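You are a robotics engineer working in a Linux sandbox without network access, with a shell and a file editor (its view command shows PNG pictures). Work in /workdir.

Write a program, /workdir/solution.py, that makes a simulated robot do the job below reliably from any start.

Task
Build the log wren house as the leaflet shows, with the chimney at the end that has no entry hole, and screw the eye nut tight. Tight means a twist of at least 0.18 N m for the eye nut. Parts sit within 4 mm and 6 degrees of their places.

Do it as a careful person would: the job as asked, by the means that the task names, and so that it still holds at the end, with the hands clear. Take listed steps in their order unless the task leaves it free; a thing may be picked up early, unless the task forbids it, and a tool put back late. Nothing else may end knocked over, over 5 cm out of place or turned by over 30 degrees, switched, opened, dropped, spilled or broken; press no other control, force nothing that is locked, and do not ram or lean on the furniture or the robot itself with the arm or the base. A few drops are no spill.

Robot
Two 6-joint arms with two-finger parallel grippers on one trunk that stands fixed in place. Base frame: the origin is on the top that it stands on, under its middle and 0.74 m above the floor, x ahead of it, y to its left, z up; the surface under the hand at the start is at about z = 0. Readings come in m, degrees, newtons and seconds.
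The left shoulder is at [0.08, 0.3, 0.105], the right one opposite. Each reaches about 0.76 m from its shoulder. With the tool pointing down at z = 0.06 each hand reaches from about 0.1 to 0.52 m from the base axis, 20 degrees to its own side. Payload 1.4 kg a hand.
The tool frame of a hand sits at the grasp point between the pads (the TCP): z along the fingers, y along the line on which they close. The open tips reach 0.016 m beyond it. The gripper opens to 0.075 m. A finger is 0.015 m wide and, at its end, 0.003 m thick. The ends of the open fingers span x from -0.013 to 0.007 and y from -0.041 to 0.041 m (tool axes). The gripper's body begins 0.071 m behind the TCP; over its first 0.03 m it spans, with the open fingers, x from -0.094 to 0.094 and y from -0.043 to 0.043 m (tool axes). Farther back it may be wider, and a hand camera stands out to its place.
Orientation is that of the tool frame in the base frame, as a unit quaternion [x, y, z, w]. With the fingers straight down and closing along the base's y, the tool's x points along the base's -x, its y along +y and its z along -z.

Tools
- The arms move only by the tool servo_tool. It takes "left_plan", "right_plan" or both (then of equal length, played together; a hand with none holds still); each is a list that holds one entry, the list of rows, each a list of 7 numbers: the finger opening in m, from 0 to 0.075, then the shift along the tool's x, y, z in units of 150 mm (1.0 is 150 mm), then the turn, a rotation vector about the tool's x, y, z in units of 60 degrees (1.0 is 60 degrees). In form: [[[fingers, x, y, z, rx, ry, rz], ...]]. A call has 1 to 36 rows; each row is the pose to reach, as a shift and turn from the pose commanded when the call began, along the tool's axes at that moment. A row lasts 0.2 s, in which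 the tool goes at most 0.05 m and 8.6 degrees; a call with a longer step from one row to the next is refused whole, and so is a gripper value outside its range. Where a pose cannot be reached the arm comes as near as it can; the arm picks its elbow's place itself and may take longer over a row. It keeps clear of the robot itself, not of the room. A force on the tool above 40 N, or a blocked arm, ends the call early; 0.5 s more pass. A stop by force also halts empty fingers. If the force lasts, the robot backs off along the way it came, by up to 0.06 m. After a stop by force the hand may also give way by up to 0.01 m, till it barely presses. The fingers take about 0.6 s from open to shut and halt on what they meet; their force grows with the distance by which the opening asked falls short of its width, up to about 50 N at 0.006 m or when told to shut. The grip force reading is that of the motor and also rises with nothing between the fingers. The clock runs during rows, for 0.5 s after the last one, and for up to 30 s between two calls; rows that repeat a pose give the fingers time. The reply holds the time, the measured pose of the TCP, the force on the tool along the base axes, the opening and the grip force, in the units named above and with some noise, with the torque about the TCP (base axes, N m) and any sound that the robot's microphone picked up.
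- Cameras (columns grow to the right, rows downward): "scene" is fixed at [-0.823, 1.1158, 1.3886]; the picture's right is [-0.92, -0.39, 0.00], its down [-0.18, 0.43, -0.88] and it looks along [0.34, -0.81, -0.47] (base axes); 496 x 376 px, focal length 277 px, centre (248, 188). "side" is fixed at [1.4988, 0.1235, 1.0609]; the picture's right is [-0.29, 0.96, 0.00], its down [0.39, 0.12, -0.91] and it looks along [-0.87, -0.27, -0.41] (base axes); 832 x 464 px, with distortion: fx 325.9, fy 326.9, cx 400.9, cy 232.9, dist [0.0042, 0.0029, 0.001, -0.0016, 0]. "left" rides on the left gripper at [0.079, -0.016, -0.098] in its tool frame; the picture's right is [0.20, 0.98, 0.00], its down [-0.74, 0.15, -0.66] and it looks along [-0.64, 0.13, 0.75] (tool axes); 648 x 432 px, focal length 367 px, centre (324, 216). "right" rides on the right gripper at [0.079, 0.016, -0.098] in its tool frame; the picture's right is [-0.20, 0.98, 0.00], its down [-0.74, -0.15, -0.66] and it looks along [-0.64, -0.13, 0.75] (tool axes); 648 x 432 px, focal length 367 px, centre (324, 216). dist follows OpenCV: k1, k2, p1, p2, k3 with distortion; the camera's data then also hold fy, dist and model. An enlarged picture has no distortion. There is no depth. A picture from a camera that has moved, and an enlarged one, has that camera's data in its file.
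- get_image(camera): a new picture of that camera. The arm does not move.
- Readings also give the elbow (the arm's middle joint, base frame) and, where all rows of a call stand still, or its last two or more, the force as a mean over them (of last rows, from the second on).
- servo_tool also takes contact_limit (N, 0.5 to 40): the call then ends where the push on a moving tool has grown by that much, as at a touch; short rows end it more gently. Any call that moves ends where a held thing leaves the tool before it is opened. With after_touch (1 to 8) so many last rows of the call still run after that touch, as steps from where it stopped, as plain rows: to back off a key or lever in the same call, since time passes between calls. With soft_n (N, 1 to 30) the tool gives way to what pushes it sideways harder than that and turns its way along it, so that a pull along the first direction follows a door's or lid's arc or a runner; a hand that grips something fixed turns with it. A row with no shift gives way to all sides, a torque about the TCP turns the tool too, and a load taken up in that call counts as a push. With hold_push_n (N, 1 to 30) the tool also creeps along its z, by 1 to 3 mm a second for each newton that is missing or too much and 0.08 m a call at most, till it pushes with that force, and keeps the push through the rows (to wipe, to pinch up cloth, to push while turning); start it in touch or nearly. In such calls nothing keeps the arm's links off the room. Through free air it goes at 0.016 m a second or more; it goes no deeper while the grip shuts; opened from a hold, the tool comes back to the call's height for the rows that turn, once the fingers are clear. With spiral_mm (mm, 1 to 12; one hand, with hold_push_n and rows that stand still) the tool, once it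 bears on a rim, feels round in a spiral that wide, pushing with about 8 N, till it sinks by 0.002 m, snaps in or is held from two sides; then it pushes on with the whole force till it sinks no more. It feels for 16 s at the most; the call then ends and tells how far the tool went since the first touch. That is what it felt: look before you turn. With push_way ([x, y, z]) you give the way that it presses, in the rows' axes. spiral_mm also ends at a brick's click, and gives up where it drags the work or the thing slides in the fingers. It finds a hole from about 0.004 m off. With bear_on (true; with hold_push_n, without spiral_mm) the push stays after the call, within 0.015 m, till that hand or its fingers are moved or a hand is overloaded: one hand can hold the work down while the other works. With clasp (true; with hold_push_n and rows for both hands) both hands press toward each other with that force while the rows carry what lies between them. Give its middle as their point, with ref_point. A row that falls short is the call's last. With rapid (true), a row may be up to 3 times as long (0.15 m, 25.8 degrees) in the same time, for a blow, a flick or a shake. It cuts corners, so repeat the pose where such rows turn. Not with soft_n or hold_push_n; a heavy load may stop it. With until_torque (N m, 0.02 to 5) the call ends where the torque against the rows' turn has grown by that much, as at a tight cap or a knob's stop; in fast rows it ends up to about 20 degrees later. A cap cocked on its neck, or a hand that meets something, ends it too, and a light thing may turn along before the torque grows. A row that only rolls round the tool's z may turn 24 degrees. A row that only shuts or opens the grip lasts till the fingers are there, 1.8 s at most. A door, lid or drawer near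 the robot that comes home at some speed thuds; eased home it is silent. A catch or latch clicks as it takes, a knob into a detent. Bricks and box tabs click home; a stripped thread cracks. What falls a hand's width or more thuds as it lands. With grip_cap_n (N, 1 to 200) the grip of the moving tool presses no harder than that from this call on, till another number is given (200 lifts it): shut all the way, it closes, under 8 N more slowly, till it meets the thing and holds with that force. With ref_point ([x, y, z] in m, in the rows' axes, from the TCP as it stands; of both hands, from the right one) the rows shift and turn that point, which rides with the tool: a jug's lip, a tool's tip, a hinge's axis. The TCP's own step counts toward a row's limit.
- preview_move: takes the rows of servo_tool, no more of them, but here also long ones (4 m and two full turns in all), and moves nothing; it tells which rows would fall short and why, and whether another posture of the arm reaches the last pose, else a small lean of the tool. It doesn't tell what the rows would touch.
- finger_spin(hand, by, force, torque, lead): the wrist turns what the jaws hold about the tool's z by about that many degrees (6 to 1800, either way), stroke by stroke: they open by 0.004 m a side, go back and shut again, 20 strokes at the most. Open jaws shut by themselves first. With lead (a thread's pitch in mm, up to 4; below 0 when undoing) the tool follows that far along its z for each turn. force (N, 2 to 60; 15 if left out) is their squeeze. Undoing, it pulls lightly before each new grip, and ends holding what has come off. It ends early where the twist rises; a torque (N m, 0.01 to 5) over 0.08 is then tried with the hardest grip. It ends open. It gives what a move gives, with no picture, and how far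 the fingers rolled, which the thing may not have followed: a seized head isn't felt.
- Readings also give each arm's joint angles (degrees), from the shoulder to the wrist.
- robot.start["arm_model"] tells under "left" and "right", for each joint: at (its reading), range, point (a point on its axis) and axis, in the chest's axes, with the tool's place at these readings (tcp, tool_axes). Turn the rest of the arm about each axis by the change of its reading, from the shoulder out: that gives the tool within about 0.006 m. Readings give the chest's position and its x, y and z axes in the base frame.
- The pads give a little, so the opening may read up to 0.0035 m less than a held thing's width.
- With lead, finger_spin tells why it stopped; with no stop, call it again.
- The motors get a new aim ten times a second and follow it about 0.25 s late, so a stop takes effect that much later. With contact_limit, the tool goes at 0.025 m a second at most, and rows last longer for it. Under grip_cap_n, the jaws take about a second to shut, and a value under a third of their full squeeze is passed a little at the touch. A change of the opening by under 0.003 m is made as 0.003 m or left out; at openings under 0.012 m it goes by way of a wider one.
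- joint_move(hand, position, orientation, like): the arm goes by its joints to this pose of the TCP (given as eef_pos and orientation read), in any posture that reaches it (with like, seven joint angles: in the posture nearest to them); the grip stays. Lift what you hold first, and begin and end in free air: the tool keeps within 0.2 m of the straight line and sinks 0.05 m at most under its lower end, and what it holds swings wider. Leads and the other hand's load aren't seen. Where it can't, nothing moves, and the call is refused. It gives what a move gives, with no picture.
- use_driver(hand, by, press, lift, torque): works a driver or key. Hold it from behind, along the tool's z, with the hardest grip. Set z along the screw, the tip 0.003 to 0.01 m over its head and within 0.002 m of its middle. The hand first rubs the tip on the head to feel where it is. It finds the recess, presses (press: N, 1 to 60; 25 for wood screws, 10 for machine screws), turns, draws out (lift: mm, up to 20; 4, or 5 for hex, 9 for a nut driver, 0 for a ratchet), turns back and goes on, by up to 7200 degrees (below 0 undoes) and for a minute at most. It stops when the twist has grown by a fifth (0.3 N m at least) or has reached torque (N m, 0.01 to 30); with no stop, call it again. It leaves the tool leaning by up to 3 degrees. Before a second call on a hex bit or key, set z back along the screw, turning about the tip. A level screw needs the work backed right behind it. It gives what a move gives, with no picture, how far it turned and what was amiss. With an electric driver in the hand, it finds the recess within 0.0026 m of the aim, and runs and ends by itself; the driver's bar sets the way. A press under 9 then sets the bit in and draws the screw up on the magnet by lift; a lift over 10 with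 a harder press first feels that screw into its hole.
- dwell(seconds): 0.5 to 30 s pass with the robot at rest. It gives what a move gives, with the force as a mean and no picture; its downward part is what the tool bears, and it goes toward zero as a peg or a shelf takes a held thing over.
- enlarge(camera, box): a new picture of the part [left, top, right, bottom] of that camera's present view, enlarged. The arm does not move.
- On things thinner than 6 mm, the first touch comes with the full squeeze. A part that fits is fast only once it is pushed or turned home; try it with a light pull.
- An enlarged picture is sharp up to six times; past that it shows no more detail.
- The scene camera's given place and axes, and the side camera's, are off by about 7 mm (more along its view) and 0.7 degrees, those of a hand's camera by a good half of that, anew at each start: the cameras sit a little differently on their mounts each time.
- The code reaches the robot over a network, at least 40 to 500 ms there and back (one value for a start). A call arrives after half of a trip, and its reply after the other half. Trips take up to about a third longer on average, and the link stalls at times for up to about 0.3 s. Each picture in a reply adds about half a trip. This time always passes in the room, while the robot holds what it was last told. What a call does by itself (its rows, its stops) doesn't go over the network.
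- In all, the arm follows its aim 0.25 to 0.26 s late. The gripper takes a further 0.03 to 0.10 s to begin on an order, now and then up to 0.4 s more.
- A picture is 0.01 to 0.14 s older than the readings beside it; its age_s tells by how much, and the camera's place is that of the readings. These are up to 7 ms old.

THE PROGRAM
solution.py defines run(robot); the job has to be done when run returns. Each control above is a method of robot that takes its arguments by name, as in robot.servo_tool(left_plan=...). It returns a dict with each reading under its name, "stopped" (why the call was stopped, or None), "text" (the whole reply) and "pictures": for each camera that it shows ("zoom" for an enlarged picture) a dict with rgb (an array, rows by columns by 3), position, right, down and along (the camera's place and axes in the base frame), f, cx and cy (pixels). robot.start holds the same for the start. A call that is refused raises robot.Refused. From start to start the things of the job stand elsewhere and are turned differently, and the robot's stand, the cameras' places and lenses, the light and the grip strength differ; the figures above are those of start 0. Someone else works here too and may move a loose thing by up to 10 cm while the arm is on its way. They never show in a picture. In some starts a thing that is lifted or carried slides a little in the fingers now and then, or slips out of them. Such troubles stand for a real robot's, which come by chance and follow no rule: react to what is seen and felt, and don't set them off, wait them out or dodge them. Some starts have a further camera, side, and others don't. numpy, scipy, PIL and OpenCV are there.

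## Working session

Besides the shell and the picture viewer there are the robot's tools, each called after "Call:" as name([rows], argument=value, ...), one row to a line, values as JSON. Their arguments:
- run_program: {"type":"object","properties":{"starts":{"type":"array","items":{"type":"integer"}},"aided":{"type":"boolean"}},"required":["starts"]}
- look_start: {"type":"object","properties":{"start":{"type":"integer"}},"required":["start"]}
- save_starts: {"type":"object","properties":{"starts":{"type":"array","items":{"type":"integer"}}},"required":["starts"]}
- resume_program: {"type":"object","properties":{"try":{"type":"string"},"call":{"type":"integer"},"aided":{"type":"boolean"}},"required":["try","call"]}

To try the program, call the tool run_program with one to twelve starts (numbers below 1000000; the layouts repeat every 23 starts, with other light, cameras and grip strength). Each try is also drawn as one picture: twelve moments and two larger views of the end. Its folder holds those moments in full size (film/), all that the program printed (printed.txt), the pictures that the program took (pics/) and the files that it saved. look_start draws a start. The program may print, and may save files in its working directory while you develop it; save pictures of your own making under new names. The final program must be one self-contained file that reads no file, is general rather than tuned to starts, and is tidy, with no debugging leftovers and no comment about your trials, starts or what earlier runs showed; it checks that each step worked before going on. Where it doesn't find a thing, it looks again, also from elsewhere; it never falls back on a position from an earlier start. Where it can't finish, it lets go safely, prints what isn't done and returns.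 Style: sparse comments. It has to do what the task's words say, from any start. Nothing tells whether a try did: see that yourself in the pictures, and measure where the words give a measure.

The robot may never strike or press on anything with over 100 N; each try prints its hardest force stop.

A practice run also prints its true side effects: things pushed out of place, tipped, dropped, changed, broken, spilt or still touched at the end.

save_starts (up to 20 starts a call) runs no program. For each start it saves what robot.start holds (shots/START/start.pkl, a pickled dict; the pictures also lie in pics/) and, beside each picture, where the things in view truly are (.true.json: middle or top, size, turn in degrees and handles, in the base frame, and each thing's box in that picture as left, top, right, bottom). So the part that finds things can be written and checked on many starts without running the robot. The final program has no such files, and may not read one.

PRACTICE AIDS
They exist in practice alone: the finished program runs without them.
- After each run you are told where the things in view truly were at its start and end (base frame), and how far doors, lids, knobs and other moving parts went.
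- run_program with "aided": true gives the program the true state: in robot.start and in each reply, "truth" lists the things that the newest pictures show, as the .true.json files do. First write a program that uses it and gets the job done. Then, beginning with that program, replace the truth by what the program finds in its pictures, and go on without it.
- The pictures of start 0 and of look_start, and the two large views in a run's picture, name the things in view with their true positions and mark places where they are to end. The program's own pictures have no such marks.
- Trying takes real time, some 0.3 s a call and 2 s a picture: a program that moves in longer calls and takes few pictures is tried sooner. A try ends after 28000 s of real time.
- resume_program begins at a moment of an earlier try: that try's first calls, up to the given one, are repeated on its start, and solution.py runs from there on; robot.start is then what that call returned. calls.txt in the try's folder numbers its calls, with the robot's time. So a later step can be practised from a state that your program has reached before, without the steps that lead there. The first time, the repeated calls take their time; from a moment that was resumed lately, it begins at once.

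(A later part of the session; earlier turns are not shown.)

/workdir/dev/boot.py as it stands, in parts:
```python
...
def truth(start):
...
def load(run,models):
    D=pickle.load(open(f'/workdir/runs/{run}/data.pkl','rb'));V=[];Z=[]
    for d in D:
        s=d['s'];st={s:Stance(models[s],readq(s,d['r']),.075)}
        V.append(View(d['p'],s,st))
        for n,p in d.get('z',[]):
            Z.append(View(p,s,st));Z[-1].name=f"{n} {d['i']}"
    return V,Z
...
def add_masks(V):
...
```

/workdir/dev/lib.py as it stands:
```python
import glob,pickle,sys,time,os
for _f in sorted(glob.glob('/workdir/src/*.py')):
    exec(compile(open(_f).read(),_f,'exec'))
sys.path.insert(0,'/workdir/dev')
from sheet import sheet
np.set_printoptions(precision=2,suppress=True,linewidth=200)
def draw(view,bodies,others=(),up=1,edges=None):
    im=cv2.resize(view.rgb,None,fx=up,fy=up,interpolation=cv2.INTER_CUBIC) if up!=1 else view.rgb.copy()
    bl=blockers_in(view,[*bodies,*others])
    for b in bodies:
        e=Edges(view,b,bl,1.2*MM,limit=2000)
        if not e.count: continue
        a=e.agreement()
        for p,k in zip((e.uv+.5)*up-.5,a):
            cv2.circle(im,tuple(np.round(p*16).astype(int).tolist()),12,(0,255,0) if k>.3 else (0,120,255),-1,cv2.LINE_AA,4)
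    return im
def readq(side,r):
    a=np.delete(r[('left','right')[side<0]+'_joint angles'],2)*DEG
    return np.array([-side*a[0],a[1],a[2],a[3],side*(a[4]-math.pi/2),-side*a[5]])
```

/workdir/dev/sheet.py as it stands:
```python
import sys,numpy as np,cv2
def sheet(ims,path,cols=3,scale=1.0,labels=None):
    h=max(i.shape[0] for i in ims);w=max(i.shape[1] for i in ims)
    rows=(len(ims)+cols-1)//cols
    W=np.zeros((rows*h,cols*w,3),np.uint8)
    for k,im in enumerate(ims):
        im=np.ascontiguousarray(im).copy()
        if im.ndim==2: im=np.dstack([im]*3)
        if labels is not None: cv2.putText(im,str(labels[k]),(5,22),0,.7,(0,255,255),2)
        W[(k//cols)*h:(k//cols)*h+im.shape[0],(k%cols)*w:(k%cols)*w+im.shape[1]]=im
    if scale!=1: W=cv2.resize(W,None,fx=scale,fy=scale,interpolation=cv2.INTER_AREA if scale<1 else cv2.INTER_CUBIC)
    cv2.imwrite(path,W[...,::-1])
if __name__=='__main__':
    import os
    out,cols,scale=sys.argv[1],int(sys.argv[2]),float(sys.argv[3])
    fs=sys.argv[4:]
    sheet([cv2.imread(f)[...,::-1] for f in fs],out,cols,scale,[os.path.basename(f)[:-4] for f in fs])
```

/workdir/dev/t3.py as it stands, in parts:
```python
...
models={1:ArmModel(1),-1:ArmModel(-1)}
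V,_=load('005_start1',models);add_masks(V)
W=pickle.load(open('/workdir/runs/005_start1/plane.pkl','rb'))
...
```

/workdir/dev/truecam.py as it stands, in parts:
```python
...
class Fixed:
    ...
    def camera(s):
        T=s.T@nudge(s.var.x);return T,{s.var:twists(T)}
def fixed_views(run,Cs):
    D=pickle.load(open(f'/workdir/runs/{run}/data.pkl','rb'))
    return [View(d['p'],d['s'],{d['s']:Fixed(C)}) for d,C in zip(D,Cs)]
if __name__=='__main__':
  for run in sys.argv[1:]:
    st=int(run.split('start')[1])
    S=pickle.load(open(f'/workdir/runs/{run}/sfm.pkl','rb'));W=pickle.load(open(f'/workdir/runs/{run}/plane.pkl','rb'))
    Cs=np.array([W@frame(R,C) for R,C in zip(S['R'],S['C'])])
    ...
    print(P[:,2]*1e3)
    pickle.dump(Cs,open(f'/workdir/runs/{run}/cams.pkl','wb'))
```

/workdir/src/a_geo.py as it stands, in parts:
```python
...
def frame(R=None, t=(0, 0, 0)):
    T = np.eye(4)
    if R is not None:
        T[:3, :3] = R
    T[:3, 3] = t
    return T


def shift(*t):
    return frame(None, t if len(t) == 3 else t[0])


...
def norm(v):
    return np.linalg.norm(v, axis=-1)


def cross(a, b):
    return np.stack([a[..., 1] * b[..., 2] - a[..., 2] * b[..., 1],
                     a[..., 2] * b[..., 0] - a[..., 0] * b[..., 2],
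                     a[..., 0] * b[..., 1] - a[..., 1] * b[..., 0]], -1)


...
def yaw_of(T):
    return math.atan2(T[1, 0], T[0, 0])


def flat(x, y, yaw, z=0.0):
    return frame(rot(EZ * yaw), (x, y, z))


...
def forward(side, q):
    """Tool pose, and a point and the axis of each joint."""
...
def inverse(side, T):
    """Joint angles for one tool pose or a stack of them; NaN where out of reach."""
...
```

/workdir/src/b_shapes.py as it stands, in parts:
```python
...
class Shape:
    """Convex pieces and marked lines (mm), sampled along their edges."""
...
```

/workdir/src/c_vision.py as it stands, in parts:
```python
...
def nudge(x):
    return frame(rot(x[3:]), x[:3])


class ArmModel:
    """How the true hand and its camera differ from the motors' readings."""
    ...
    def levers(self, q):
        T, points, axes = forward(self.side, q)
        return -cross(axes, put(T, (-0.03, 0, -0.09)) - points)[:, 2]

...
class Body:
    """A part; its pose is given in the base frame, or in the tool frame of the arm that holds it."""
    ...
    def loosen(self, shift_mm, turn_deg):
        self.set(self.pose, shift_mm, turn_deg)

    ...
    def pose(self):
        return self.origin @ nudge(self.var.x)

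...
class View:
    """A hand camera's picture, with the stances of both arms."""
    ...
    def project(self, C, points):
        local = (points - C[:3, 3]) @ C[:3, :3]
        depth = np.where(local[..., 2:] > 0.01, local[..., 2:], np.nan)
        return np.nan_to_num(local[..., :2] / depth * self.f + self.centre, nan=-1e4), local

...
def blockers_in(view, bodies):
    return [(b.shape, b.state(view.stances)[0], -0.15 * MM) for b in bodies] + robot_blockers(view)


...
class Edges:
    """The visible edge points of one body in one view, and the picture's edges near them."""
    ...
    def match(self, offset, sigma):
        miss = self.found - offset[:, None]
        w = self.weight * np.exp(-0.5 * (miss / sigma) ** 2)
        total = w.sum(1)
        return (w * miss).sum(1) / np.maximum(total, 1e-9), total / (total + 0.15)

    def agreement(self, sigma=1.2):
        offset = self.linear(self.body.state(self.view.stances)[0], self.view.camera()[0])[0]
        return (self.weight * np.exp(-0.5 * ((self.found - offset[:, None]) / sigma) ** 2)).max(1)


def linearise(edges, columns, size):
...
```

```bash
cd /workdir/dev; cat > t4.py <<'E'
from truecam import *
for run in sys.argv[1:]:
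    st=int(run.split('start')[1])
    S=pickle.load(open(f'/workdir/runs/{run}/sfm.pkl','rb'));Cs=pickle.load(open(f'/workdir/runs/{run}/cams.pkl','rb'))
    for it in range(3):
        V=fixed_views(run,Cs);add_masks(V);V=[v for v,c in zip(V,S['cnt']) if c>60]
        B=truth(st);L=[b for b in B if b.kind=='log'];T0=np.array([b.pose[:3,3] for b in L])
        for b in L:b.loosen([5,5,5],[.01,1,2])
        E=fit(V,L,[b.var for b in L],others=[b for b in B if b.kind!='log'],reaches=(3,1.5))
        P=np.array([b.pose[:3,3] for b in L])
        r=least_squares(lambda x:((1+x[6])*put(nudge(x[:6]),P)-T0).ravel()*1e3,np.zeros(7),loss='soft_l1');x=r.x
        print(run,x[:3]*1e3,x[3:6]/DEG,x[6]*100,r.fun.reshape(-1,3).std(0),np.mean(np.concatenate([e.agreement() for e in E])))
        Cs=nudge(x[:6])@Cs;Cs[:,:3,3]*=1+x[6]
    pickle.dump(Cs,open(f'/workdir/runs/{run}/cams.pkl','wb'))
E
export OMP_NUM_THREADS=1; python3 t4.py 005_start2 005_start1 & python3 t4.py 005_start6; wait
cat > t5.py <<'E'
from lib import *
from scipy.optimize import least_squares
MASS=[1.47,.98,.47,.40,.70]
def grav(s,q):
    T,p,a=forward(s,q)
    com=[(p[1]+p[2])/2,(p[2]+p[3])/2,(p[3]+p[4])/2,p[4]+.04*T[:3,2],T[:3,3]+T[:3,:3]@[-.03,0,-.09]]
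    return np.array([sum(a[j]@np.cross(com[k]-p[j],[0,0,-9.81*MASS[k]]) for k in range(max(j-1,0),5)) for j in range(6)])
for run in('005_start1','005_start2','005_start6'):
  S=pickle.load(open(f'/workdir/runs/{run}/sfm.pkl','rb'));Cs=pickle.load(open(f'/workdir/runs/{run}/cams.pkl','rb'))
  for s in(1,-1):
    I=[i for i in range(92) if S['s'][i]==s and S['cnt'][i]>60]
    A=np.array(S['q'])*DEG;Q=np.c_[-s*A[:,0],A[:,1:4],s*(A[:,4]-math.pi/2),-s*A[:,5]]
    dirn=np.sign(Q-np.r_[Q[:1],Q[:-1]])[I];Q=Q[I];G=np.array([grav(s,q) for q in Q]);m=ArmModel(s)
    T0=np.array([forward(s,q)[0] for q in Q]);
    def res(x,use):
        y=x.reshape(-1,6);dq=y[0]+use[0]*y[2]*G+use[1]*y[3]*dirn+use[2]*y[4]*np.tanh(G/.1)+use[3]*y[5]*(Q-Q.mean(0))
        O=shift(.06,.3*s,0);B=O@nudge(y[6]*use[4])@inv(O)
        P=B@np.array([forward(s,q)[0] for q in Q+dq])@m.camera@nudge(y[1])
        return np.c_[(Cs[I,:3,3]-P[:,:3,3])*1e3,Rotation.from_matrix(Cs[I,:3,:3]@np.swapaxes(P[:,:3,:3],1,2)).as_rotvec()/DEG]
    print(run,s,len(I))
    for use in([0,0,0,0,0],[1,0,0,0,0],[0,0,0,0,1],[1,1,1,0,0],[1,1,1,1,0],[1,1,1,1,1]):
        f=lambda x:np.r_[(res(x,use)*[1,1,1,5,5,5]).ravel(),x*10];x=np.zeros(42)
        for it in range(4):
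            r=f(x);J=np.array([(f(x+1e-6*e)-r)/1e-6 for e in np.eye(42)]).T
            w=1/np.sqrt(1+(r/(3 if it>1 else 30))**2);x-=np.linalg.lstsq(J*w[:,None],r*w,rcond=None)[0]
        y=x.reshape(-1,6);print(' ',use,res(x,use).std(0),'off',y[0]/DEG,'cam',y[1,:3]*1e3,y[1,3:]/DEG)
        if sum(use)!=3:
          for k,n in enumerate(['comp','dir','gsign','gain']):
            if use[k] and sum(use)!=4:print('       ',n,y[2+k]/DEG)
          if use[4]:print('        base',y[6,:3]*1e3,y[6,3:]/DEG)
E
python3 t5.py
```

```text
005_start6 [ 0.2  -0.24 -3.16] [-0.24 -0.28  0.03] -0.03678317815865416 [0.3  0.41 0.26] 0.6658971767296831
005_start6 [ 0.03 -0.02  0.04] [-0.01  0.    0.  ] -0.006737897990029336 [0.32 0.41 0.24] 0.6644527795005144
005_start6 [-0.01  0.01 -0.04] [ 0.   -0.01 -0.  ] 0.003047371947265225 [0.31 0.42 0.25] 0.664066730993153
005_start2 [ 0.13 -0.08 -0.7 ] [-0.22  0.    0.01] -0.0296882388628096 [0.31 0.27 0.31] 0.6688347116678327
005_start2 [ 0.01 -0.    0.02] [-0.  0.  0.] -0.0022730308390435734 [0.31 0.29 0.31] 0.6684199970993083
005_start2 [-0.    0.   -0.01] [-0. -0. -0.] 0.000561233499291046 [0.31 0.3  0.32] 0.6684095250259408
005_start1 [-0.05 -0.02  0.14] [-0.01  0.04  0.01] 0.021571417805782367 [0.28 0.28 0.08] 0.7019196582968605
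005_start1 [-0.01  0.   -0.02] [-0. -0.  0.] 0.0030525699655733203 [0.28 0.29 0.08] 0.7022016136598808
005_start1 [0.01 0.   0.03] [ 0.    0.01 -0.  ] -0.0018435249808427595 [0.28 0.29 0.08] 0.7023709852013628
005_start1 1 40
  [0, 0, 0, 0, 0] [1.22 1.17 2.16 0.2  0.18 0.13] off [ 0.    1.98 -2.22  2.67  0.51  1.21] cam [-4.29 -0.66 -0.26] [-0.05 -0.93  0.84]
  [1, 0, 0, 0, 0] [1.29 1.23 1.43 0.2  0.16 0.12] off [-0.06  2.33 -5.53  2.57  0.54  1.17] cam [-4.27 -0.3  -0.68] [-0.02 -0.88  0.81]
        comp [-0.   -0.06  0.66 -0.17 -0.    0.14]
  [0, 0, 0, 0, 1] [0.64 0.61 0.64 0.14 0.19 0.12] off [-0.07  0.65  0.11  2.34  0.43  1.12] cam [-4.06  1.83 -2.15] [-0.14 -0.88  0.76]
        base [11.11 -1.12 -2.4 ] [ 0.04 -0.74 -0.07]
  [1, 1, 1, 0, 0] [1.24 1.1  1.44 0.19 0.16 0.12] off [-0.07  1.13 -2.87  2.54  0.59  1.17] cam [-4.24 -0.16 -0.79] [-0.04 -0.89  0.81]
  [1, 1, 1, 1, 0] [0.98 0.88 1.35 0.19 0.18 0.15] off [-0.08  2.48 -4.37  2.54  0.6   1.16] cam [-4.18  0.09 -0.72] [-0.06 -0.9   0.79]
  [1, 1, 1, 1, 1] [0.52 0.51 0.6  0.08 0.1  0.1 ] off [-0.05  0.75 -0.34  2.12  0.24  1.14] cam [-3.86  1.36 -1.83] [-0.02 -0.85  0.81]
        comp [ 0.   -0.13  0.21  0.27  1.09 -0.91]
        dir [-0.05 -0.04  0.01 -0.01 -0.05 -0.07]
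        gsign [-0.    0.75 -0.34  0.1   0.06  0.18]
        gain [ 0.18  1.17 -0.13 -0.14  0.42 -0.01]
        base [12.36 -2.16 -1.31] [-0.16 -1.   -0.05]
005_start1 -1 45
  [0, 0, 0, 0, 0] [1.13 0.86 0.96 0.27 0.21 0.13] off [ 0.63  0.51 -0.78  0.7  -0.98 -2.03] cam [-5.4   0.95 -3.99] [ 0.26  1.5  -1.31]
  [1, 0, 0, 0, 0] [1.15 0.85 0.71 0.27 0.17 0.13] off [ 0.65  0.67 -2.66  0.59 -0.96 -2.01] cam [-5.45  1.02 -4.13] [ 0.31  1.46 -1.32]
        comp [ 0.   -0.03  0.36  0.23  0.14 -0.6 ]
  [0, 0, 0, 0, 1] [0.44 0.68 0.4  0.16 0.15 0.12] off [-0.02  0.26  0.07  0.67 -0.79 -2.33] cam [-5.99  2.28 -5.71] [ 0.13  1.59 -1.63]
        base [ 3.9   4.91 -1.67] [ 0.04 -0.45 -0.02]
  [1, 1, 1, 0, 0] [1.1  0.81 0.72 0.27 0.17 0.11] off [ 0.64  0.31 -1.28  0.58 -0.98 -2.01] cam [-5.46  1.13 -4.15] [ 0.29  1.47 -1.32]
  [1, 1, 1, 1, 0] [1.16 0.79 0.69 0.26 0.16 0.1 ] off [ 0.65  0.9  -2.12  0.62 -1.04 -2.01] cam [-5.49  1.06 -4.  ] [ 0.26  1.46 -1.32]
  [1, 1, 1, 1, 1] [0.35 0.6  0.27 0.08 0.07 0.09] off [-0.03  0.23 -0.08  0.47 -0.81 -2.33] cam [-6.09  1.84 -5.29] [ 0.24  1.55 -1.66]
        comp [-0.   -0.02  0.08  0.24  0.04  0.22]
        dir [-0.07 -0.02  0.   -0.02 -0.07 -0.04]
        gsign [ 0.    0.23 -0.08  0.1   0.1  -0.01]
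        gain [ 0.08  0.39 -0.04 -0.03 -0.23 -0.02]
        base [ 5.04  5.52 -0.76] [ 0.18 -0.73 -0.03]
005_start2 1 42
  [0, 0, 0, 0, 0] [1.34 1.48 2.61 0.2  0.19 0.12] off [ 0.85  2.41 -2.51  3.13 -0.46 -0.41] cam [-1.96 -2.88 -1.23] [-0.05  0.26 -0.29]
  [1, 0, 0, 0, 0] [1.44 1.58 1.81 0.21 0.18 0.12] off [ 0.78  2.73 -6.25  3.02 -0.42 -0.45] cam [-1.92 -2.43 -1.59] [-0.03  0.3  -0.31]
        comp [ 0.   -0.06  0.75 -0.22 -0.07 -1.06]
  [0, 0, 0, 0, 1] [0.58 0.67 0.6  0.12 0.19 0.11] off [ 0.29  0.69  0.44  2.74 -0.38 -0.54] cam [-1.86 -0.17 -2.62] [-0.17  0.31 -0.43]
        base [13.85 -1.34 -2.2 ] [-0.13 -0.89  0.29]
  [1, 1, 1, 0, 0] [1.44 1.49 1.79 0.2  0.18 0.13] off [ 0.78  1.33 -3.23  3.01 -0.39 -0.45] cam [-1.92 -2.36 -1.58] [-0.04  0.29 -0.32]
  [1, 1, 1, 1, 0] [1.14 1.02 1.68 0.2  0.21 0.18] off [ 0.75  2.39 -4.63  2.92 -0.26 -0.47] cam [-1.93 -1.71 -1.54] [-0.1   0.3  -0.34]
  [1, 1, 1, 1, 1] [0.5  0.61 0.47 0.08 0.08 0.1 ] off [ 0.31  0.26  0.06  2.34 -0.63 -0.53] cam [-1.68 -0.48 -2.31] [-0.03  0.36 -0.37]
        comp [-0.    0.03  0.15  0.42  1.25 -1.36]
        dir [ 0.   -0.04  0.01 -0.02 -0.04 -0.05]
        gsign [0.   0.26 0.06 0.11 0.03 0.11]
        gain [ 0.    0.11 -0.02  0.26  0.44  0.02]
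        base [15.24 -2.02 -0.7 ] [-0.28 -1.15  0.31]
005_start2 -1 46
  [0, 0, 0, 0, 0] [0.94 1.03 0.75 0.19 0.15 0.14] off [-0.57 -0.69  1.12 -0.8   1.44  0.17] cam [-1.56 -3.2  -3.22] [-0.07  0.02  0.26]
  [1, 0, 0, 0, 0] [0.85 1.06 0.52 0.18 0.08 0.14] off [-0.57 -0.97  1.02 -0.91  1.5   0.18] cam [-1.74 -3.38 -3.15] [-0.   -0.03  0.23]
        comp [0.   0.05 0.01 0.57 0.26 0.17]
  [0, 0, 0, 0, 1] [0.53 0.72 0.47 0.15 0.16 0.14] off [-0.23  0.19 -0.27  0.01  1.56  0.25] cam [-1.59 -4.34 -2.19] [-0.1  -0.03  0.32]
        base [-1.38 -2.13 -2.44] [-0.09 -0.35 -0.23]
  [1, 1, 1, 0, 0] [0.84 1.06 0.49 0.14 0.07 0.12] off [-0.57 -0.49  0.65 -0.91  1.46  0.18] cam [-1.74 -3.35 -3.11] [-0.03 -0.02  0.24]
  [1, 1, 1, 1, 0] [0.69 0.83 0.44 0.15 0.08 0.14] off [-0.59 -0.5   0.51 -0.79  1.56  0.18] cam [-1.77 -3.83 -2.84] [ 0.03 -0.04  0.22]
  [1, 1, 1, 1, 1] [0.39 0.65 0.36 0.07 0.06 0.11] off [-0.24  0.3  -0.49 -0.29  1.68  0.26] cam [-1.72 -4.77 -1.86] [ 0.04 -0.08  0.28]
        comp [-0.   -0.05  0.18  0.29  0.93  0.24]
        dir [-0.07 -0.01  0.   -0.03 -0.09 -0.07]
        gsign [-0.    0.3  -0.49  0.1   0.1  -0.15]
        gain [ 0.04  0.73  0.    0.16  0.47 -0.01]
        base [-0.49 -1.73 -1.26] [ 0.02 -0.61 -0.24]
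005_start6 1 38
  [0, 0, 0, 0, 0] [0.84 0.82 1.22 0.28 0.24 0.15] off [ 0.29  1.32 -1.19  1.78  1.14 -2.51] cam [-5.55  1.34 -2.78] [ 0.2   1.8  -1.67]
  [1, 0, 0, 0, 0] [0.77 0.84 0.8  0.27 0.17 0.15] off [ 0.23  1.59 -2.87  1.57  1.25 -2.54] cam [-5.51  1.68 -3.2 ] [ 0.17  1.83 -1.69]
        comp [ 0.   -0.05  0.35  0.2  -0.34 -2.06]
  [0, 0, 0, 0, 1] [0.7  0.78 0.61 0.15 0.22 0.13] off [ 0.02  1.42 -0.02  1.61  1.02 -2.67] cam [-5.57  1.66 -2.98] [ 0.05  1.88 -1.81]
        base [ 7.49  1.43 -0.87] [ 0.05 -1.21  0.02]
  [1, 1, 1, 0, 0] [0.78 0.74 0.81 0.27 0.15 0.13] off [ 0.22  0.78 -1.49  1.55  1.32 -2.54] cam [-5.52  1.83 -3.29] [ 0.13  1.81 -1.7 ]
  [1, 1, 1, 1, 0] [0.73 0.71 0.8  0.26 0.14 0.12] off [ 0.23  1.41 -2.19  1.6   1.66 -2.54] cam [-5.44  1.64 -2.98] [ 0.07  1.83 -1.69]
  [1, 1, 1, 1, 1] [0.64 0.68 0.59 0.12 0.1  0.1 ] off [ 0.02  1.04 -0.29  1.26  1.07 -2.67] cam [-5.45  1.38 -2.81] [ 0.1   1.93 -1.77]
        comp [-0.   -0.09  0.15  0.36 -0.12 -0.27]
        dir [-0.07 -0.02 -0.02 -0.04 -0.09 -0.07]
        gsign [-0.    1.04 -0.29  0.14  0.11 -0.  ]
        gain [ 0.08  0.79  0.05  0.57 -0.12  0.04]
        base [8.13 0.94 0.07] [-0.08 -1.43  0.02]
005_start6 -1 40
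  [0, 0, 0, 0, 0] [1.06 0.85 1.17 0.18 0.2  0.12] off [ 0.07  0.75 -1.16  1.49 -0.33 -1.34] cam [-2.97 -0.35  9.06] [ 0.15  0.89 -0.96]
  [1, 0, 0, 0, 0] [1.06 0.84 0.89 0.19 0.15 0.11] off [ 0.08  0.88 -2.87  1.34 -0.27 -1.31] cam [-3.08 -0.33  8.87] [ 0.26  0.83 -0.98]
        comp [ 0.   -0.02  0.33  0.36  0.36 -0.91]
  [0, 0, 0, 0, 1] [0.49 0.67 0.46 0.13 0.19 0.12] off [-0.06 -0.    0.4   1.01 -0.12 -1.39] cam [-3.37  1.72  6.38] [ 0.1   0.88 -1.03]
        base [ 5.7   1.97 -1.1 ] [-0.15 -0.34 -0.06]
  [1, 1, 1, 0, 0] [1.05 0.78 0.88 0.18 0.14 0.1 ] off [ 0.08  0.39 -1.46  1.34 -0.3  -1.31] cam [-3.07 -0.25  8.89] [ 0.24  0.83 -0.97]
  [1, 1, 1, 1, 0] [0.97 0.72 0.84 0.17 0.13 0.12] off [ 0.1   1.38 -2.6   1.27 -0.17 -1.3 ] cam [-3.17 -0.08  8.65] [ 0.28  0.82 -0.97]
  [1, 1, 1, 1, 1] [0.32 0.57 0.32 0.07 0.08 0.1 ] off [-0.06  0.17  0.01  0.62  0.09 -1.37] cam [-3.51  1.23  6.68] [ 0.32  0.82 -1.06]
        comp [-0.   -0.05  0.14  0.48  1.71  0.33]
        dir [-0.02 -0.04 -0.01 -0.02 -0.06 -0.06]
        gsign [ 0.    0.17  0.01  0.08  0.02 -0.14]
        gain [ 0.06  0.9   0.13  0.22  0.64 -0.02]
        base [7.2  2.39 0.22] [-0.03 -0.66 -0.06]
```

```bash
cd /workdir/dev; cat > t6.py <<'E'
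from lib import *
from scipy.optimize import least_squares
MASS=[1.47,.98,.47,.40,.70]
def grav(s,q):
    T,p,a=forward(s,q)
    com=[(p[1]+p[2])/2,(p[2]+p[3])/2,(p[3]+p[4])/2,p[4]+.04*T[:3,2],T[:3,3]+T[:3,:3]@[-.03,0,-.09]]
    return np.array([sum(a[j]@np.cross(com[k]-p[j],[0,0,-9.81*MASS[k]]) for k in range(max(j-1,0),5)) for j in range(6)])
def vfk(s,Q):
    def R(ax,a):return Rotation.from_rotvec(np.outer(a,ax)).as_matrix()
    Rb=R(EZ,Q[:,0]);el=Q[:,1]+Q[:,2]-math.pi/2;R4=Rb@R(EY,el+Q[:,3]);Rt=R4@R(EZ,Q[:,4])@R(EX,Q[:,5])@TOOL_AHEAD
    p=np.array([.06,.3*s,.105])+Rb[:,:,0]*.02+UPPER*(np.sin(Q[:,1:2])*Rb[:,:,0]+np.cos(Q[:,1:2])*EZ)+Rb@R(EY,el)@(FORE,0,FORE_UP)+WRIST*R4[:,:,0]+Rt@TCP_FROM_WRIST
    T=np.tile(np.eye(4),(len(Q),1,1));T[:,:3,:3]=Rt;T[:,:3,3]=p;return T
A6=[]
for run in('005_start1','005_start2','005_start6'):
  S=pickle.load(open(f'/workdir/runs/{run}/sfm.pkl','rb'));Cs=pickle.load(open(f'/workdir/runs/{run}/cams.pkl','rb'))
  for s in(1,-1):
    I=[i for i in range(92) if S['s'][i]==s and S['cnt'][i]>60]
    A=np.array(S['q'])*DEG;Q=np.c_[-s*A[:,0],A[:,1:4],s*(A[:,4]-math.pi/2),-s*A[:,5]]
    dirn=np.sign(Q-np.r_[Q[:1],Q[:-1]])[I];Q=Q[I];G=np.array([grav(s,q) for q in Q]);m=ArmModel(s)
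    d=(np.array(S['tcp'])[I]-vfk(s,Q)[:,:3,3])*1e3;print('tcp-fk',d.mean(0),d.std(0))
    A6.append((s,Q,dirn,G,np.array([m.levers(q) for q in Q]),Cs[I],m))
def pose(k,x,Q,G,dirn):
    s=A6[k][0];y=x[24+18*k:42+18*k].reshape(3,6);g=x[:24].reshape(4,6)
    dq=y[0]+g[0]*G+g[1]*dirn+g[2]*np.tanh(G/.1)*[0,0,0,1,1,1]
    O=shift(.06,.3*s,0);return O@nudge(y[2])@inv(O)@vfk(s,Q+dq),y
def res(k,x):
    s,Q,dirn,G,L,Cs,m=A6[k];P,y=pose(k,x,Q,G,dirn);P=P@m.camera@nudge(y[1])
    return np.c_[(Cs[:,:3,3]-P[:,:3,3])*1e3,Rotation.from_matrix(Cs[:,:3,:3]@np.swapaxes(P[:,:3,:3],1,2)).as_rotvec()/DEG]
sig=np.r_[np.ones(24)*.02,np.tile(np.r_[np.array([1,1,1,2,2,2])*DEG,[.004]*3,[.35*DEG]*3,[.02]*3,[2*DEG]*3],6)]
f=lambda x:np.concatenate([(res(k,x)*[1,1,1,5,5,5]).ravel() for k in range(6)]+[x/sig*.5]);x=np.zeros(len(sig))
for it in range(6):
    r=f(x);J=np.array([(f(x+1e-6*e)-r)/1e-6 for e in np.eye(len(x))]).T
    w=1/np.sqrt(1+(r/(2 if it>1 else 30))**2);x-=np.linalg.lstsq(J*w[:,None],r*w,rcond=None)[0]
np.set_printoptions(precision=3);print(x[:18].reshape(3,6)/DEG);np.set_printoptions(precision=2)
DOWN=np.diag([-1.,1,-1])
for k in range(6):
    s=A6[k][0];y=x[24+18*k:42+18*k].reshape(3,6)
    print(s,res(k,x).std(0),'off',y[0]/DEG,'cam',y[1,:3]*1e3,y[1,3:]/DEG,'base',y[2,:3]*1e3,y[2,3:]/DEG)
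    P=np.array([frame(DOWN,(a,b*s,c)) for a in(.25,.35,.45) for b in(0,.15,.3,.45) for c in(.03,.12)]);Q=inverse(s,P)
    T,_=pose(k,x,Q,np.array([grav(s,q) for q in Q]),0);e=(T[:,:3,3]-P[:,:3,3])*1e3
    print('    tcp err',e.mean(0),e.std(0),'rot',(Rotation.from_matrix(T[:,:3,:3]@DOWN.T).as_rotvec()/DEG).mean(0))
print([np.c_[a[3].mean(0),a[3].std(0),a[4].mean(0),a[4].std(0)].T for a in A6[:1]])
E
python3 t6.py
```

```text
tcp-fk [ 0.04 -0.06 -0.02] [0.18 0.18 0.22]
tcp-fk [ 0.03  0.03 -0.03] [0.23 0.22 0.2 ]
tcp-fk [-0.01 -0.05 -0.06] [0.12 0.22 0.26]
tcp-fk [ 0.01 -0.04 -0.03] [0.2  0.22 0.21]
tcp-fk [-0.01 -0.12 -0.04] [0.16 0.2  0.22]
tcp-fk [ 0.    0.06 -0.08] [0.19 0.19 0.22]
[[ 0.     0.033  0.066  0.299  0.379 -0.403]
 [-0.041 -0.029 -0.004 -0.014 -0.061 -0.06 ]
 [ 0.    -0.     0.     0.105  0.091  0.002]]
1 [0.57 0.53 0.6  0.08 0.11 0.11] off [-0.02  0.58  0.05  2.12  0.35  2.16] cam [-6.08  1.45 -1.87] [-0.06 -0.17  0.05] base [12.49 -1.81 -1.5 ] [-0.1  -1.05 -0.08]
numpy/linalg/_linalg.py:2431: RuntimeWarning: invalid value encountered in det
  r = _umath_linalg.det(a, signature=signature)
Traceback (most recent call last):
  File "/workdir/dev/t6.py", line 41, in <module>
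    print('    tcp err',e.mean(0),e.std(0),'rot',(Rotation.from_matrix(T[:,:3,:3]@DOWN.T).as_rotvec()/DEG).mean(0))
                                                  ~~~~~~~~~~~~~~~~~~~~^^^^^^^^^^^^^^^^^^^
  File "scipy/spatial/transform/_rotation.pyx", line 1159, in scipy.spatial.transform._rotation.Rotation.from_matrix
numpy.linalg.LinAlgError: SVD did not converge
```

```bash
cd /workdir/dev; sed -i 's/;Q=inverse(s,P)$/;Q=inverse(s,P);ok=leeway(s,Q)>0;Q=Q[ok];P=P[ok]/' t6.py; python3 t6.py | tail -20
```

```text
tcp-fk [ 0.    0.06 -0.08] [0.19 0.19 0.22]
[[ 0.     0.033  0.066  0.299  0.379 -0.403]
 [-0.041 -0.029 -0.004 -0.014 -0.061 -0.06 ]
 [ 0.    -0.     0.     0.105  0.091  0.002]]
1 [0.57 0.53 0.6  0.08 0.11 0.11] off [-0.02  0.58  0.05  2.12  0.35  2.16] cam [-6.08  1.45 -1.87] [-0.06 -0.17  0.05] base [12.49 -1.81 -1.5 ] [-0.1  -1.05 -0.08]
    tcp err [ 1.82  1.72 -0.69] [1.37 4.74 1.  ] rot [ 0.58  1.76 -2.27]
-1 [0.36 0.6  0.28 0.08 0.07 0.1 ] off [-0.01  0.19 -0.06  0.41 -0.76 -4.5 ] cam [-1.32  1.57 -5.73] [ 0.26  0.11 -0.02] base [ 4.84  5.38 -0.73] [ 0.17 -0.71 -0.03]
    tcp err [ 1.96 -0.8  -0.43] [1.3  1.25 0.53] rot [-0.65  0.11  4.46]
1 [0.51 0.66 0.5  0.08 0.09 0.11] off [ 0.13  0.61  0.4   2.49 -0.46 -1.01] cam [-0.62 -0.44 -2.25] [-0.08  0.01 -0.01] base [15.21 -1.94 -1.22] [-0.26 -1.2   0.51]
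    tcp err [ 1.78  0.94 -0.55] [2.51 6.17 0.97] rot [-0.18  2.36  1.65]
-1 [0.41 0.65 0.35 0.09 0.08 0.12] off [-0.09  0.11 -0.38 -0.27  1.6   0.49] cam [-2.19 -4.67 -1.85] [0.02 0.06 0.11] base [-0.46 -1.7  -1.44] [ 0.03 -0.61 -0.38]
    tcp err [ 0.2   0.67 -0.35] [0.91 0.7  0.5 ] rot [ 1.45 -0.51 -0.95]
1 [0.66 0.72 0.61 0.11 0.13 0.11] off [ 0.01  1.37 -0.04  1.32  0.93 -5.13] cam [-0.1   1.55 -2.61] [0.13 0.29 0.1 ] base [8.93 0.97 0.08] [-0.06 -1.55  0.05]
    tcp err [ 1.03  0.74 -1.32] [1.99 3.31 1.75] rot [1.2  1.05 5.18]
-1 [0.37 0.57 0.32 0.08 0.09 0.1 ] off [-0.03 -0.06  0.25  0.75 -0.07 -2.68] cam [-0.8   1.23  6.43] [ 0.24 -0.01 -0.08] base [ 6.73  2.48 -0.36] [-0.03 -0.62 -0.1 ]
    tcp err [ 1.26 -1.01 -0.19] [1.01 2.52 0.64] rot [-0.26  0.62  2.55]
[array([[0.  , 5.88, 5.17, 0.21, 0.29, 0.01],
       [0.  , 1.87, 0.29, 0.34, 0.24, 0.03],
       [0.  , 0.28, 0.26, 0.02, 0.03, 0.  ],
       [0.  , 0.05, 0.03, 0.03, 0.03, 0.  ]])]
```

```bash
cd /workdir/dev; python3 - <<'E'
from lib import *
D=pickle.load(open('/workdir/runs/006_start1/data.pkl','rb'))
print(len(D),[(d['i'],[n for n,p in d['z']]) for d in D])
print({k:v for k,v in D[0]['p'].items() if k!='rgb'});np.set_printoptions(precision=8);print(D[0]['p']['position'],D[0]['p']['right'],D[0]['r']['left_eef_pos'],D[0]['r']['left_orientation'],D[0]['r']['left_joint angles'])
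print({k:v for k,v in D[0]['z'][0][1].items() if k!='rgb'})
Z=[(f"{n} {d['i']}",p['rgb']) for d in D for n,p in d['z']];Z.sort(key=lambda z:z[0])
sheet([z[1] for z in Z],'/workdir/v/a.png',7,.42,[z[0] for z in Z])
E
```

```text
35 [(0, ['logend2', 'egable']), (1, ['nut']), (3, ['gable', 'sill2']), (5, ['rod']), (6, ['logend2']), (7, ['logend']), (16, ['ridge', 'rod', 'logend', 'sill']), (17, ['roof']), (18, ['rod', 'logend']), (24, ['rod']), (25, ['ch']), (27, ['ch']), (28, ['ridge']), (31, ['ch', 'nut', 'sill']), (34, ['sill']), (36, ['logend']), (38, ['egable']), (39, ['gable', 'sill2']), (40, ['gable', 'sill', 'sill2']), (41, ['logend']), (44, ['gable']), (50, ['sill2']), (57, ['roof2']), (60, ['nut']), (62, ['logend2']), (64, ['ridge', 'roof2']), (65, ['logend2']), (71, ['logend2']), (74, ['ridge']), (75, ['ch', 'nut']), (77, ['sill2']), (83, ['gable']), (85, ['roof2']), (86, ['ch']), (87, ['nut', 'rod', 'sill'])]
{'position': array([0.26, 0.38, 0.25]), 'right': array([ 0.7 ,  0.71, -0.07]), 'down': array([ 0.39, -0.3 ,  0.87]), 'along': array([ 0.59, -0.64, -0.49]), 'f': 366.9, 'cx': 324.0, 'cy': 216.0, 'age_s': 0.092}
[0.2638 0.3795 0.25  ] [ 0.7023  0.7083 -0.0715] [0.3376, 0.2998, 0.1855] [0.46, 0.871, -0.083, 0.151] [-2.7, -1.7, 0.0, 91.6, 79.7, 73.1, -56.9]
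{'position': array([0.2637, 0.3795, 0.25  ]), 'right': array([ 0.7023,  0.7083, -0.0715]), 'down': array([ 0.3939, -0.3028,  0.8679]), 'along': array([ 0.593 , -0.6376, -0.4917]), 'f': 2201.2, 'cx': 1944.0, 'cy': 504.0, 'age_s': 0.074}
```

View /workdir/v/a.png

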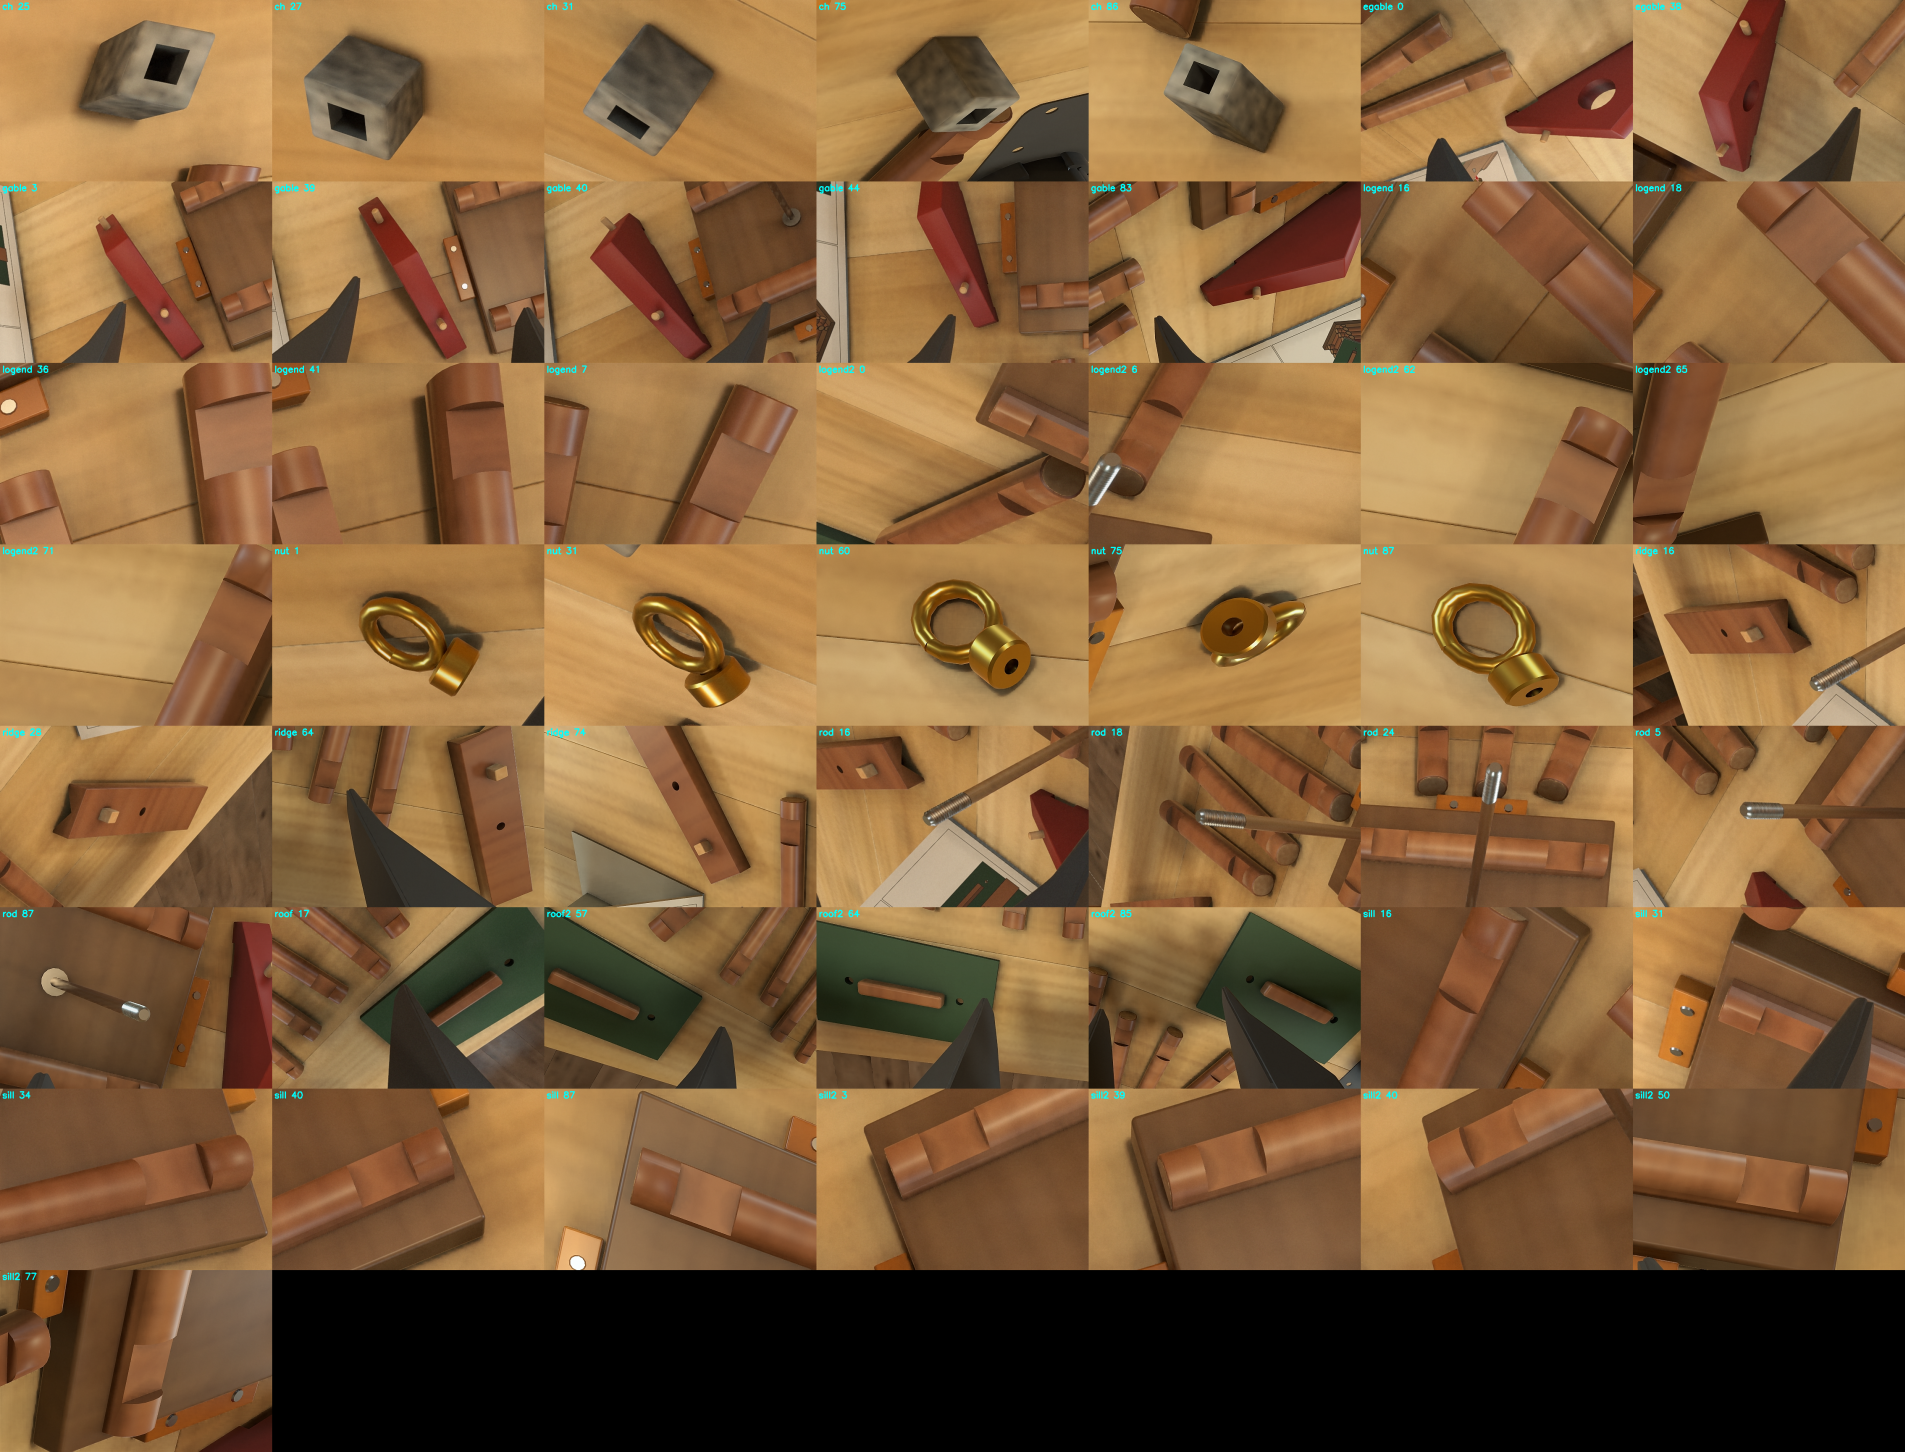

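```bash
cd /workdir/dev; cat > dimfit.py <<'E'
from truecam import *
from scipy.spatial import cKDTree
STEP=dict(nut=1.,chimney=1.)
def mk(kind,d):return Shape(*BUILD[kind](d),step=STEP.get(kind,2.))
def rebuild(B):
    for k in {b.kind for b in B}:SHAPES[k]=mk(k,DIM)
    for b in B:b.shape=SHAPES[b.kind]
def dimfit(views,B,others,free,keys,reaches,verbose=True):
    kinds={b.kind for b in B}
    for reach in reaches:
        rebuild(B);dP={}
        for k in kinds:
            s=SHAPES[k];J=np.zeros((len(s.points),3,len(keys)))
            for i,key in enumerate(keys):
                d=dict(DIM);d[key]+=.01
                if repr(BUILD[k](d))==repr(BUILD[k](DIM)) and all(np.array_equal(a,b) for a,b in zip(BUILD[k](d)[0],BUILD[k](DIM)[0])):continue
                t=mk(k,d);_,j=cKDTree(np.c_[t.points,(t.n1+t.n2)*.002,abs(t.along)*.002]).query(np.c_[s.points,(s.n1+s.n2)*.002,abs(s.along)*.002])
                v=t.points[j]-s.points;v-=(v*t.along[j]).sum(1)[:,None]*t.along[j];v/=.01
                v[norm(v)>.02]=0;J[:,:,i]=v
            dP[k]=J
        E=[]
        for v in views:
            bl=blockers_in(v,B+others);E+=[e for e in(Edges(v,b,bl,reach*MM) for b in B) if e.count>3]
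        ends=np.cumsum([len(v.x) for v in free]);col={v:slice(e-len(v.x),e) for v,e in zip(free,ends)};n=ends[-1];m=len(keys)
        prior=np.r_[np.concatenate([v.sigma for v in free])**-2,np.ones(m)/1.5**2];mean=np.concatenate([v.mean for v in free]);y=np.zeros(m)
        P0=[e.points for e in E]
        for part in(.5,.4,.3,.2,.15,.1,.07,0):
            x=np.concatenate([v.x for v in free]);H=np.diag(prior);g=prior*np.r_[mean-x,-y]
            for e,p in zip(E,P0):e.points=p+dP[e.body.kind][e.index]@y
            for e,off,J,A in linearise(E,col,n):
                sg=max(.8,.2*MM*e.scale,part*e.reach);miss,w=e.match(off,sg);w=w/(2*max(1,.5*sg))**2
                u=np.flatnonzero(A.any(0));K=np.c_[J@A[:,u],np.einsum('ni,nik->nk',J[:,:3]@e.body.pose[:3,:3],dP[e.body.kind][e.index])];u=np.r_[u,n+np.arange(m)]
                H[np.ix_(u,u)]+=(K.T*w)@K;g[u]+=K.T@(w*miss)
            st=np.linalg.solve(H,g);y+=st[n:]
            for v in free:v.x=v.x+st[col[v]]
        for k,d in zip(keys,y):DIM[k]+=float(d)
    rebuild(B);sd=np.sqrt(np.diag(np.linalg.inv(H)))[n:]
    print('agree',np.mean(np.concatenate([e.agreement() for e in E])).round(3),', '.join(f'{k}={DIM[k]:.2f}({s:.2f})' for k,s in zip(keys,sd)))
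    return E
def scene1():
    B=truth(1)+[Body('base',flat(.336,.026,0)),Body('cleats',flat(.336,.026,0)),Body('ridge',flat(.603,-.268,127*DEG)),Body('chimney',flat(.168,.124,-.5))]
    if os.path.exists('scene1.pkl'):
        P,d=pickle.load(open('scene1.pkl','rb'));DIM.update(d);B=[Body(k,p) for k,p in P];rebuild(B)
    return B
def save1(B):pickle.dump(([(b.kind,b.pose) for b in B],DIM),open('scene1.pkl','wb'))
def views1():
    run='005_start1';S=pickle.load(open(f'/workdir/runs/{run}/sfm.pkl','rb'));Cs=pickle.load(open(f'/workdir/runs/{run}/cams.pkl','rb'))
    V=fixed_views(run,Cs);add_masks(V)
    Z=[]
    for d in pickle.load(open('/workdir/runs/006_start1/data.pkl','rb')):
        for n,p in d['z']:
            z=View(p,d['s'],{d['s']:Fixed(Cs[d['i']],(.3,.2))});z.name=f"{n} {d['i']}";Z.append(z)
    return [v for v,c in zip(V,S['cnt']) if c>60],Z
def crop(v,b,up=3,pad=12,size=(420,300)):
    uv=v.project(v.camera()[0],put(b.pose,b.shape.corners))[0];c=(uv.max(0)+uv.min(0))/2;k=min(np.array(size)/(np.ptp(uv,axis=0)+2*pad))
    return c,k
if __name__=='__main__':
    V,Z=views1();B=scene1()
    def go(kinds,keys,reaches,sig=(3,2)):
        A=[b for b in B if b.kind in kinds]
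        for b in A:b.loosen([sig[0],sig[0],.01],[.01,.01,sig[1]])
        dimfit(V,A,[b for b in B if b not in A],[b.var for b in A],keys.split(),reaches)
        for b in A:
            if b.kind!='log':print('  ',b.kind,b.pose[:3,3]*1e3,round(yaw_of(b.pose)/DEG,2))
    go(['log'],'log_l log_w log_h log_e notch_c notch_w floor',(3,3,2,1.5))
    go(['base'],'base_x base_y base_z sill_z sill_c rod_r rod_z washer',(8,6,4,3,2,1.5))
    go(['cleats'],'cleat_l cleat_w cleat_z cleat_x cleat_y',(8,6,4,3,2))
    go(['entry','plain'],'gable_l gable_t eave apex peg_s peg_r peg_l entry_z entry_r',(6,4,3,2,1.5))
    go(['roof'],'roof_l roof_w roof_t handle_l handle_w handle_z hole_c hole_r',(8,6,4,3,2))
    go(['ridge'],'ridge_l ridge_w ridge_h ridge_v ridge_f ridge_r stub_x stub_w stub_z',(8,6,4,3,2))
    go(['chimney'],'chimney_w chimney_h flue',(8,6,4,3,2),(3,20))
    save1(B)
    sheet([draw(V[i],B) for i in(14,25,58,80)],'/workdir/v/a.png',2,1.3)
E
time OMP_NUM_THREADS=1 python3 dimfit.py
```

```text
agree 0.847 log_l=79.96(0.03), log_w=10.23(0.02), log_h=10.40(0.06), log_e=2.43(0.03), notch_c=55.02(0.02), notch_w=22.55(0.04), floor=5.30(0.03)
agree 0.853 base_x=84.61(0.04), base_y=84.39(0.03), base_z=14.92(0.06), sill_z=16.43(0.05), sill_c=54.94(0.04), rod_r=2.57(0.04), rod_z=188.34(0.29), washer=7.87(0.11)
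   base [335.1   25.13   0.01] 0.02
agree 0.897 cleat_l=59.33(0.11), cleat_w=13.72(0.07), cleat_z=7.40(0.08), cleat_x=85.89(0.08), cleat_y=85.88(0.07)
   cleats [335.02  25.05   0.  ] -0.0
agree 0.889 gable_l=79.28(0.08), gable_t=10.14(0.03), eave=12.44(0.13), apex=68.25(0.10), peg_s=59.04(0.12), peg_r=3.07(0.08), peg_l=11.00(0.23), entry_z=31.08(0.23), entry_r=13.75(0.15)
   entry [568.43 364.27   0.  ] -77.63
   plain [471.83  22.12   0.  ] -75.73
agree 0.831 roof_l=90.09(0.07), roof_w=52.64(0.04), roof_t=5.42(0.09), handle_l=79.20(0.23), handle_w=13.53(0.25), handle_z=21.49(0.23), hole_c=55.24(0.15), hole_r=3.73(0.10)
   roof [298.86 388.8    0.  ] -5.38
   roof [ 224.25 -322.83    0.  ] 177.31
agree 0.921 ridge_l=92.71(0.12), ridge_w=20.55(0.05), ridge_h=19.04(0.09), ridge_v=13.06(0.49), ridge_f=18.91(0.68), ridge_r=3.24(0.28), stub_x=57.94(0.19), stub_w=9.65(0.18), stub_z=31.04(0.23)
   ridge [ 604.35 -268.38    0.  ] 126.99
agree 0.874 chimney_w=24.11(0.10), chimney_h=33.38(0.13), flue=11.50(1.50)
   chimney [166.89 125.06   0.  ] -22.84
real	0m31.440s
user	0m31.122s
sys	0m0.211s
```

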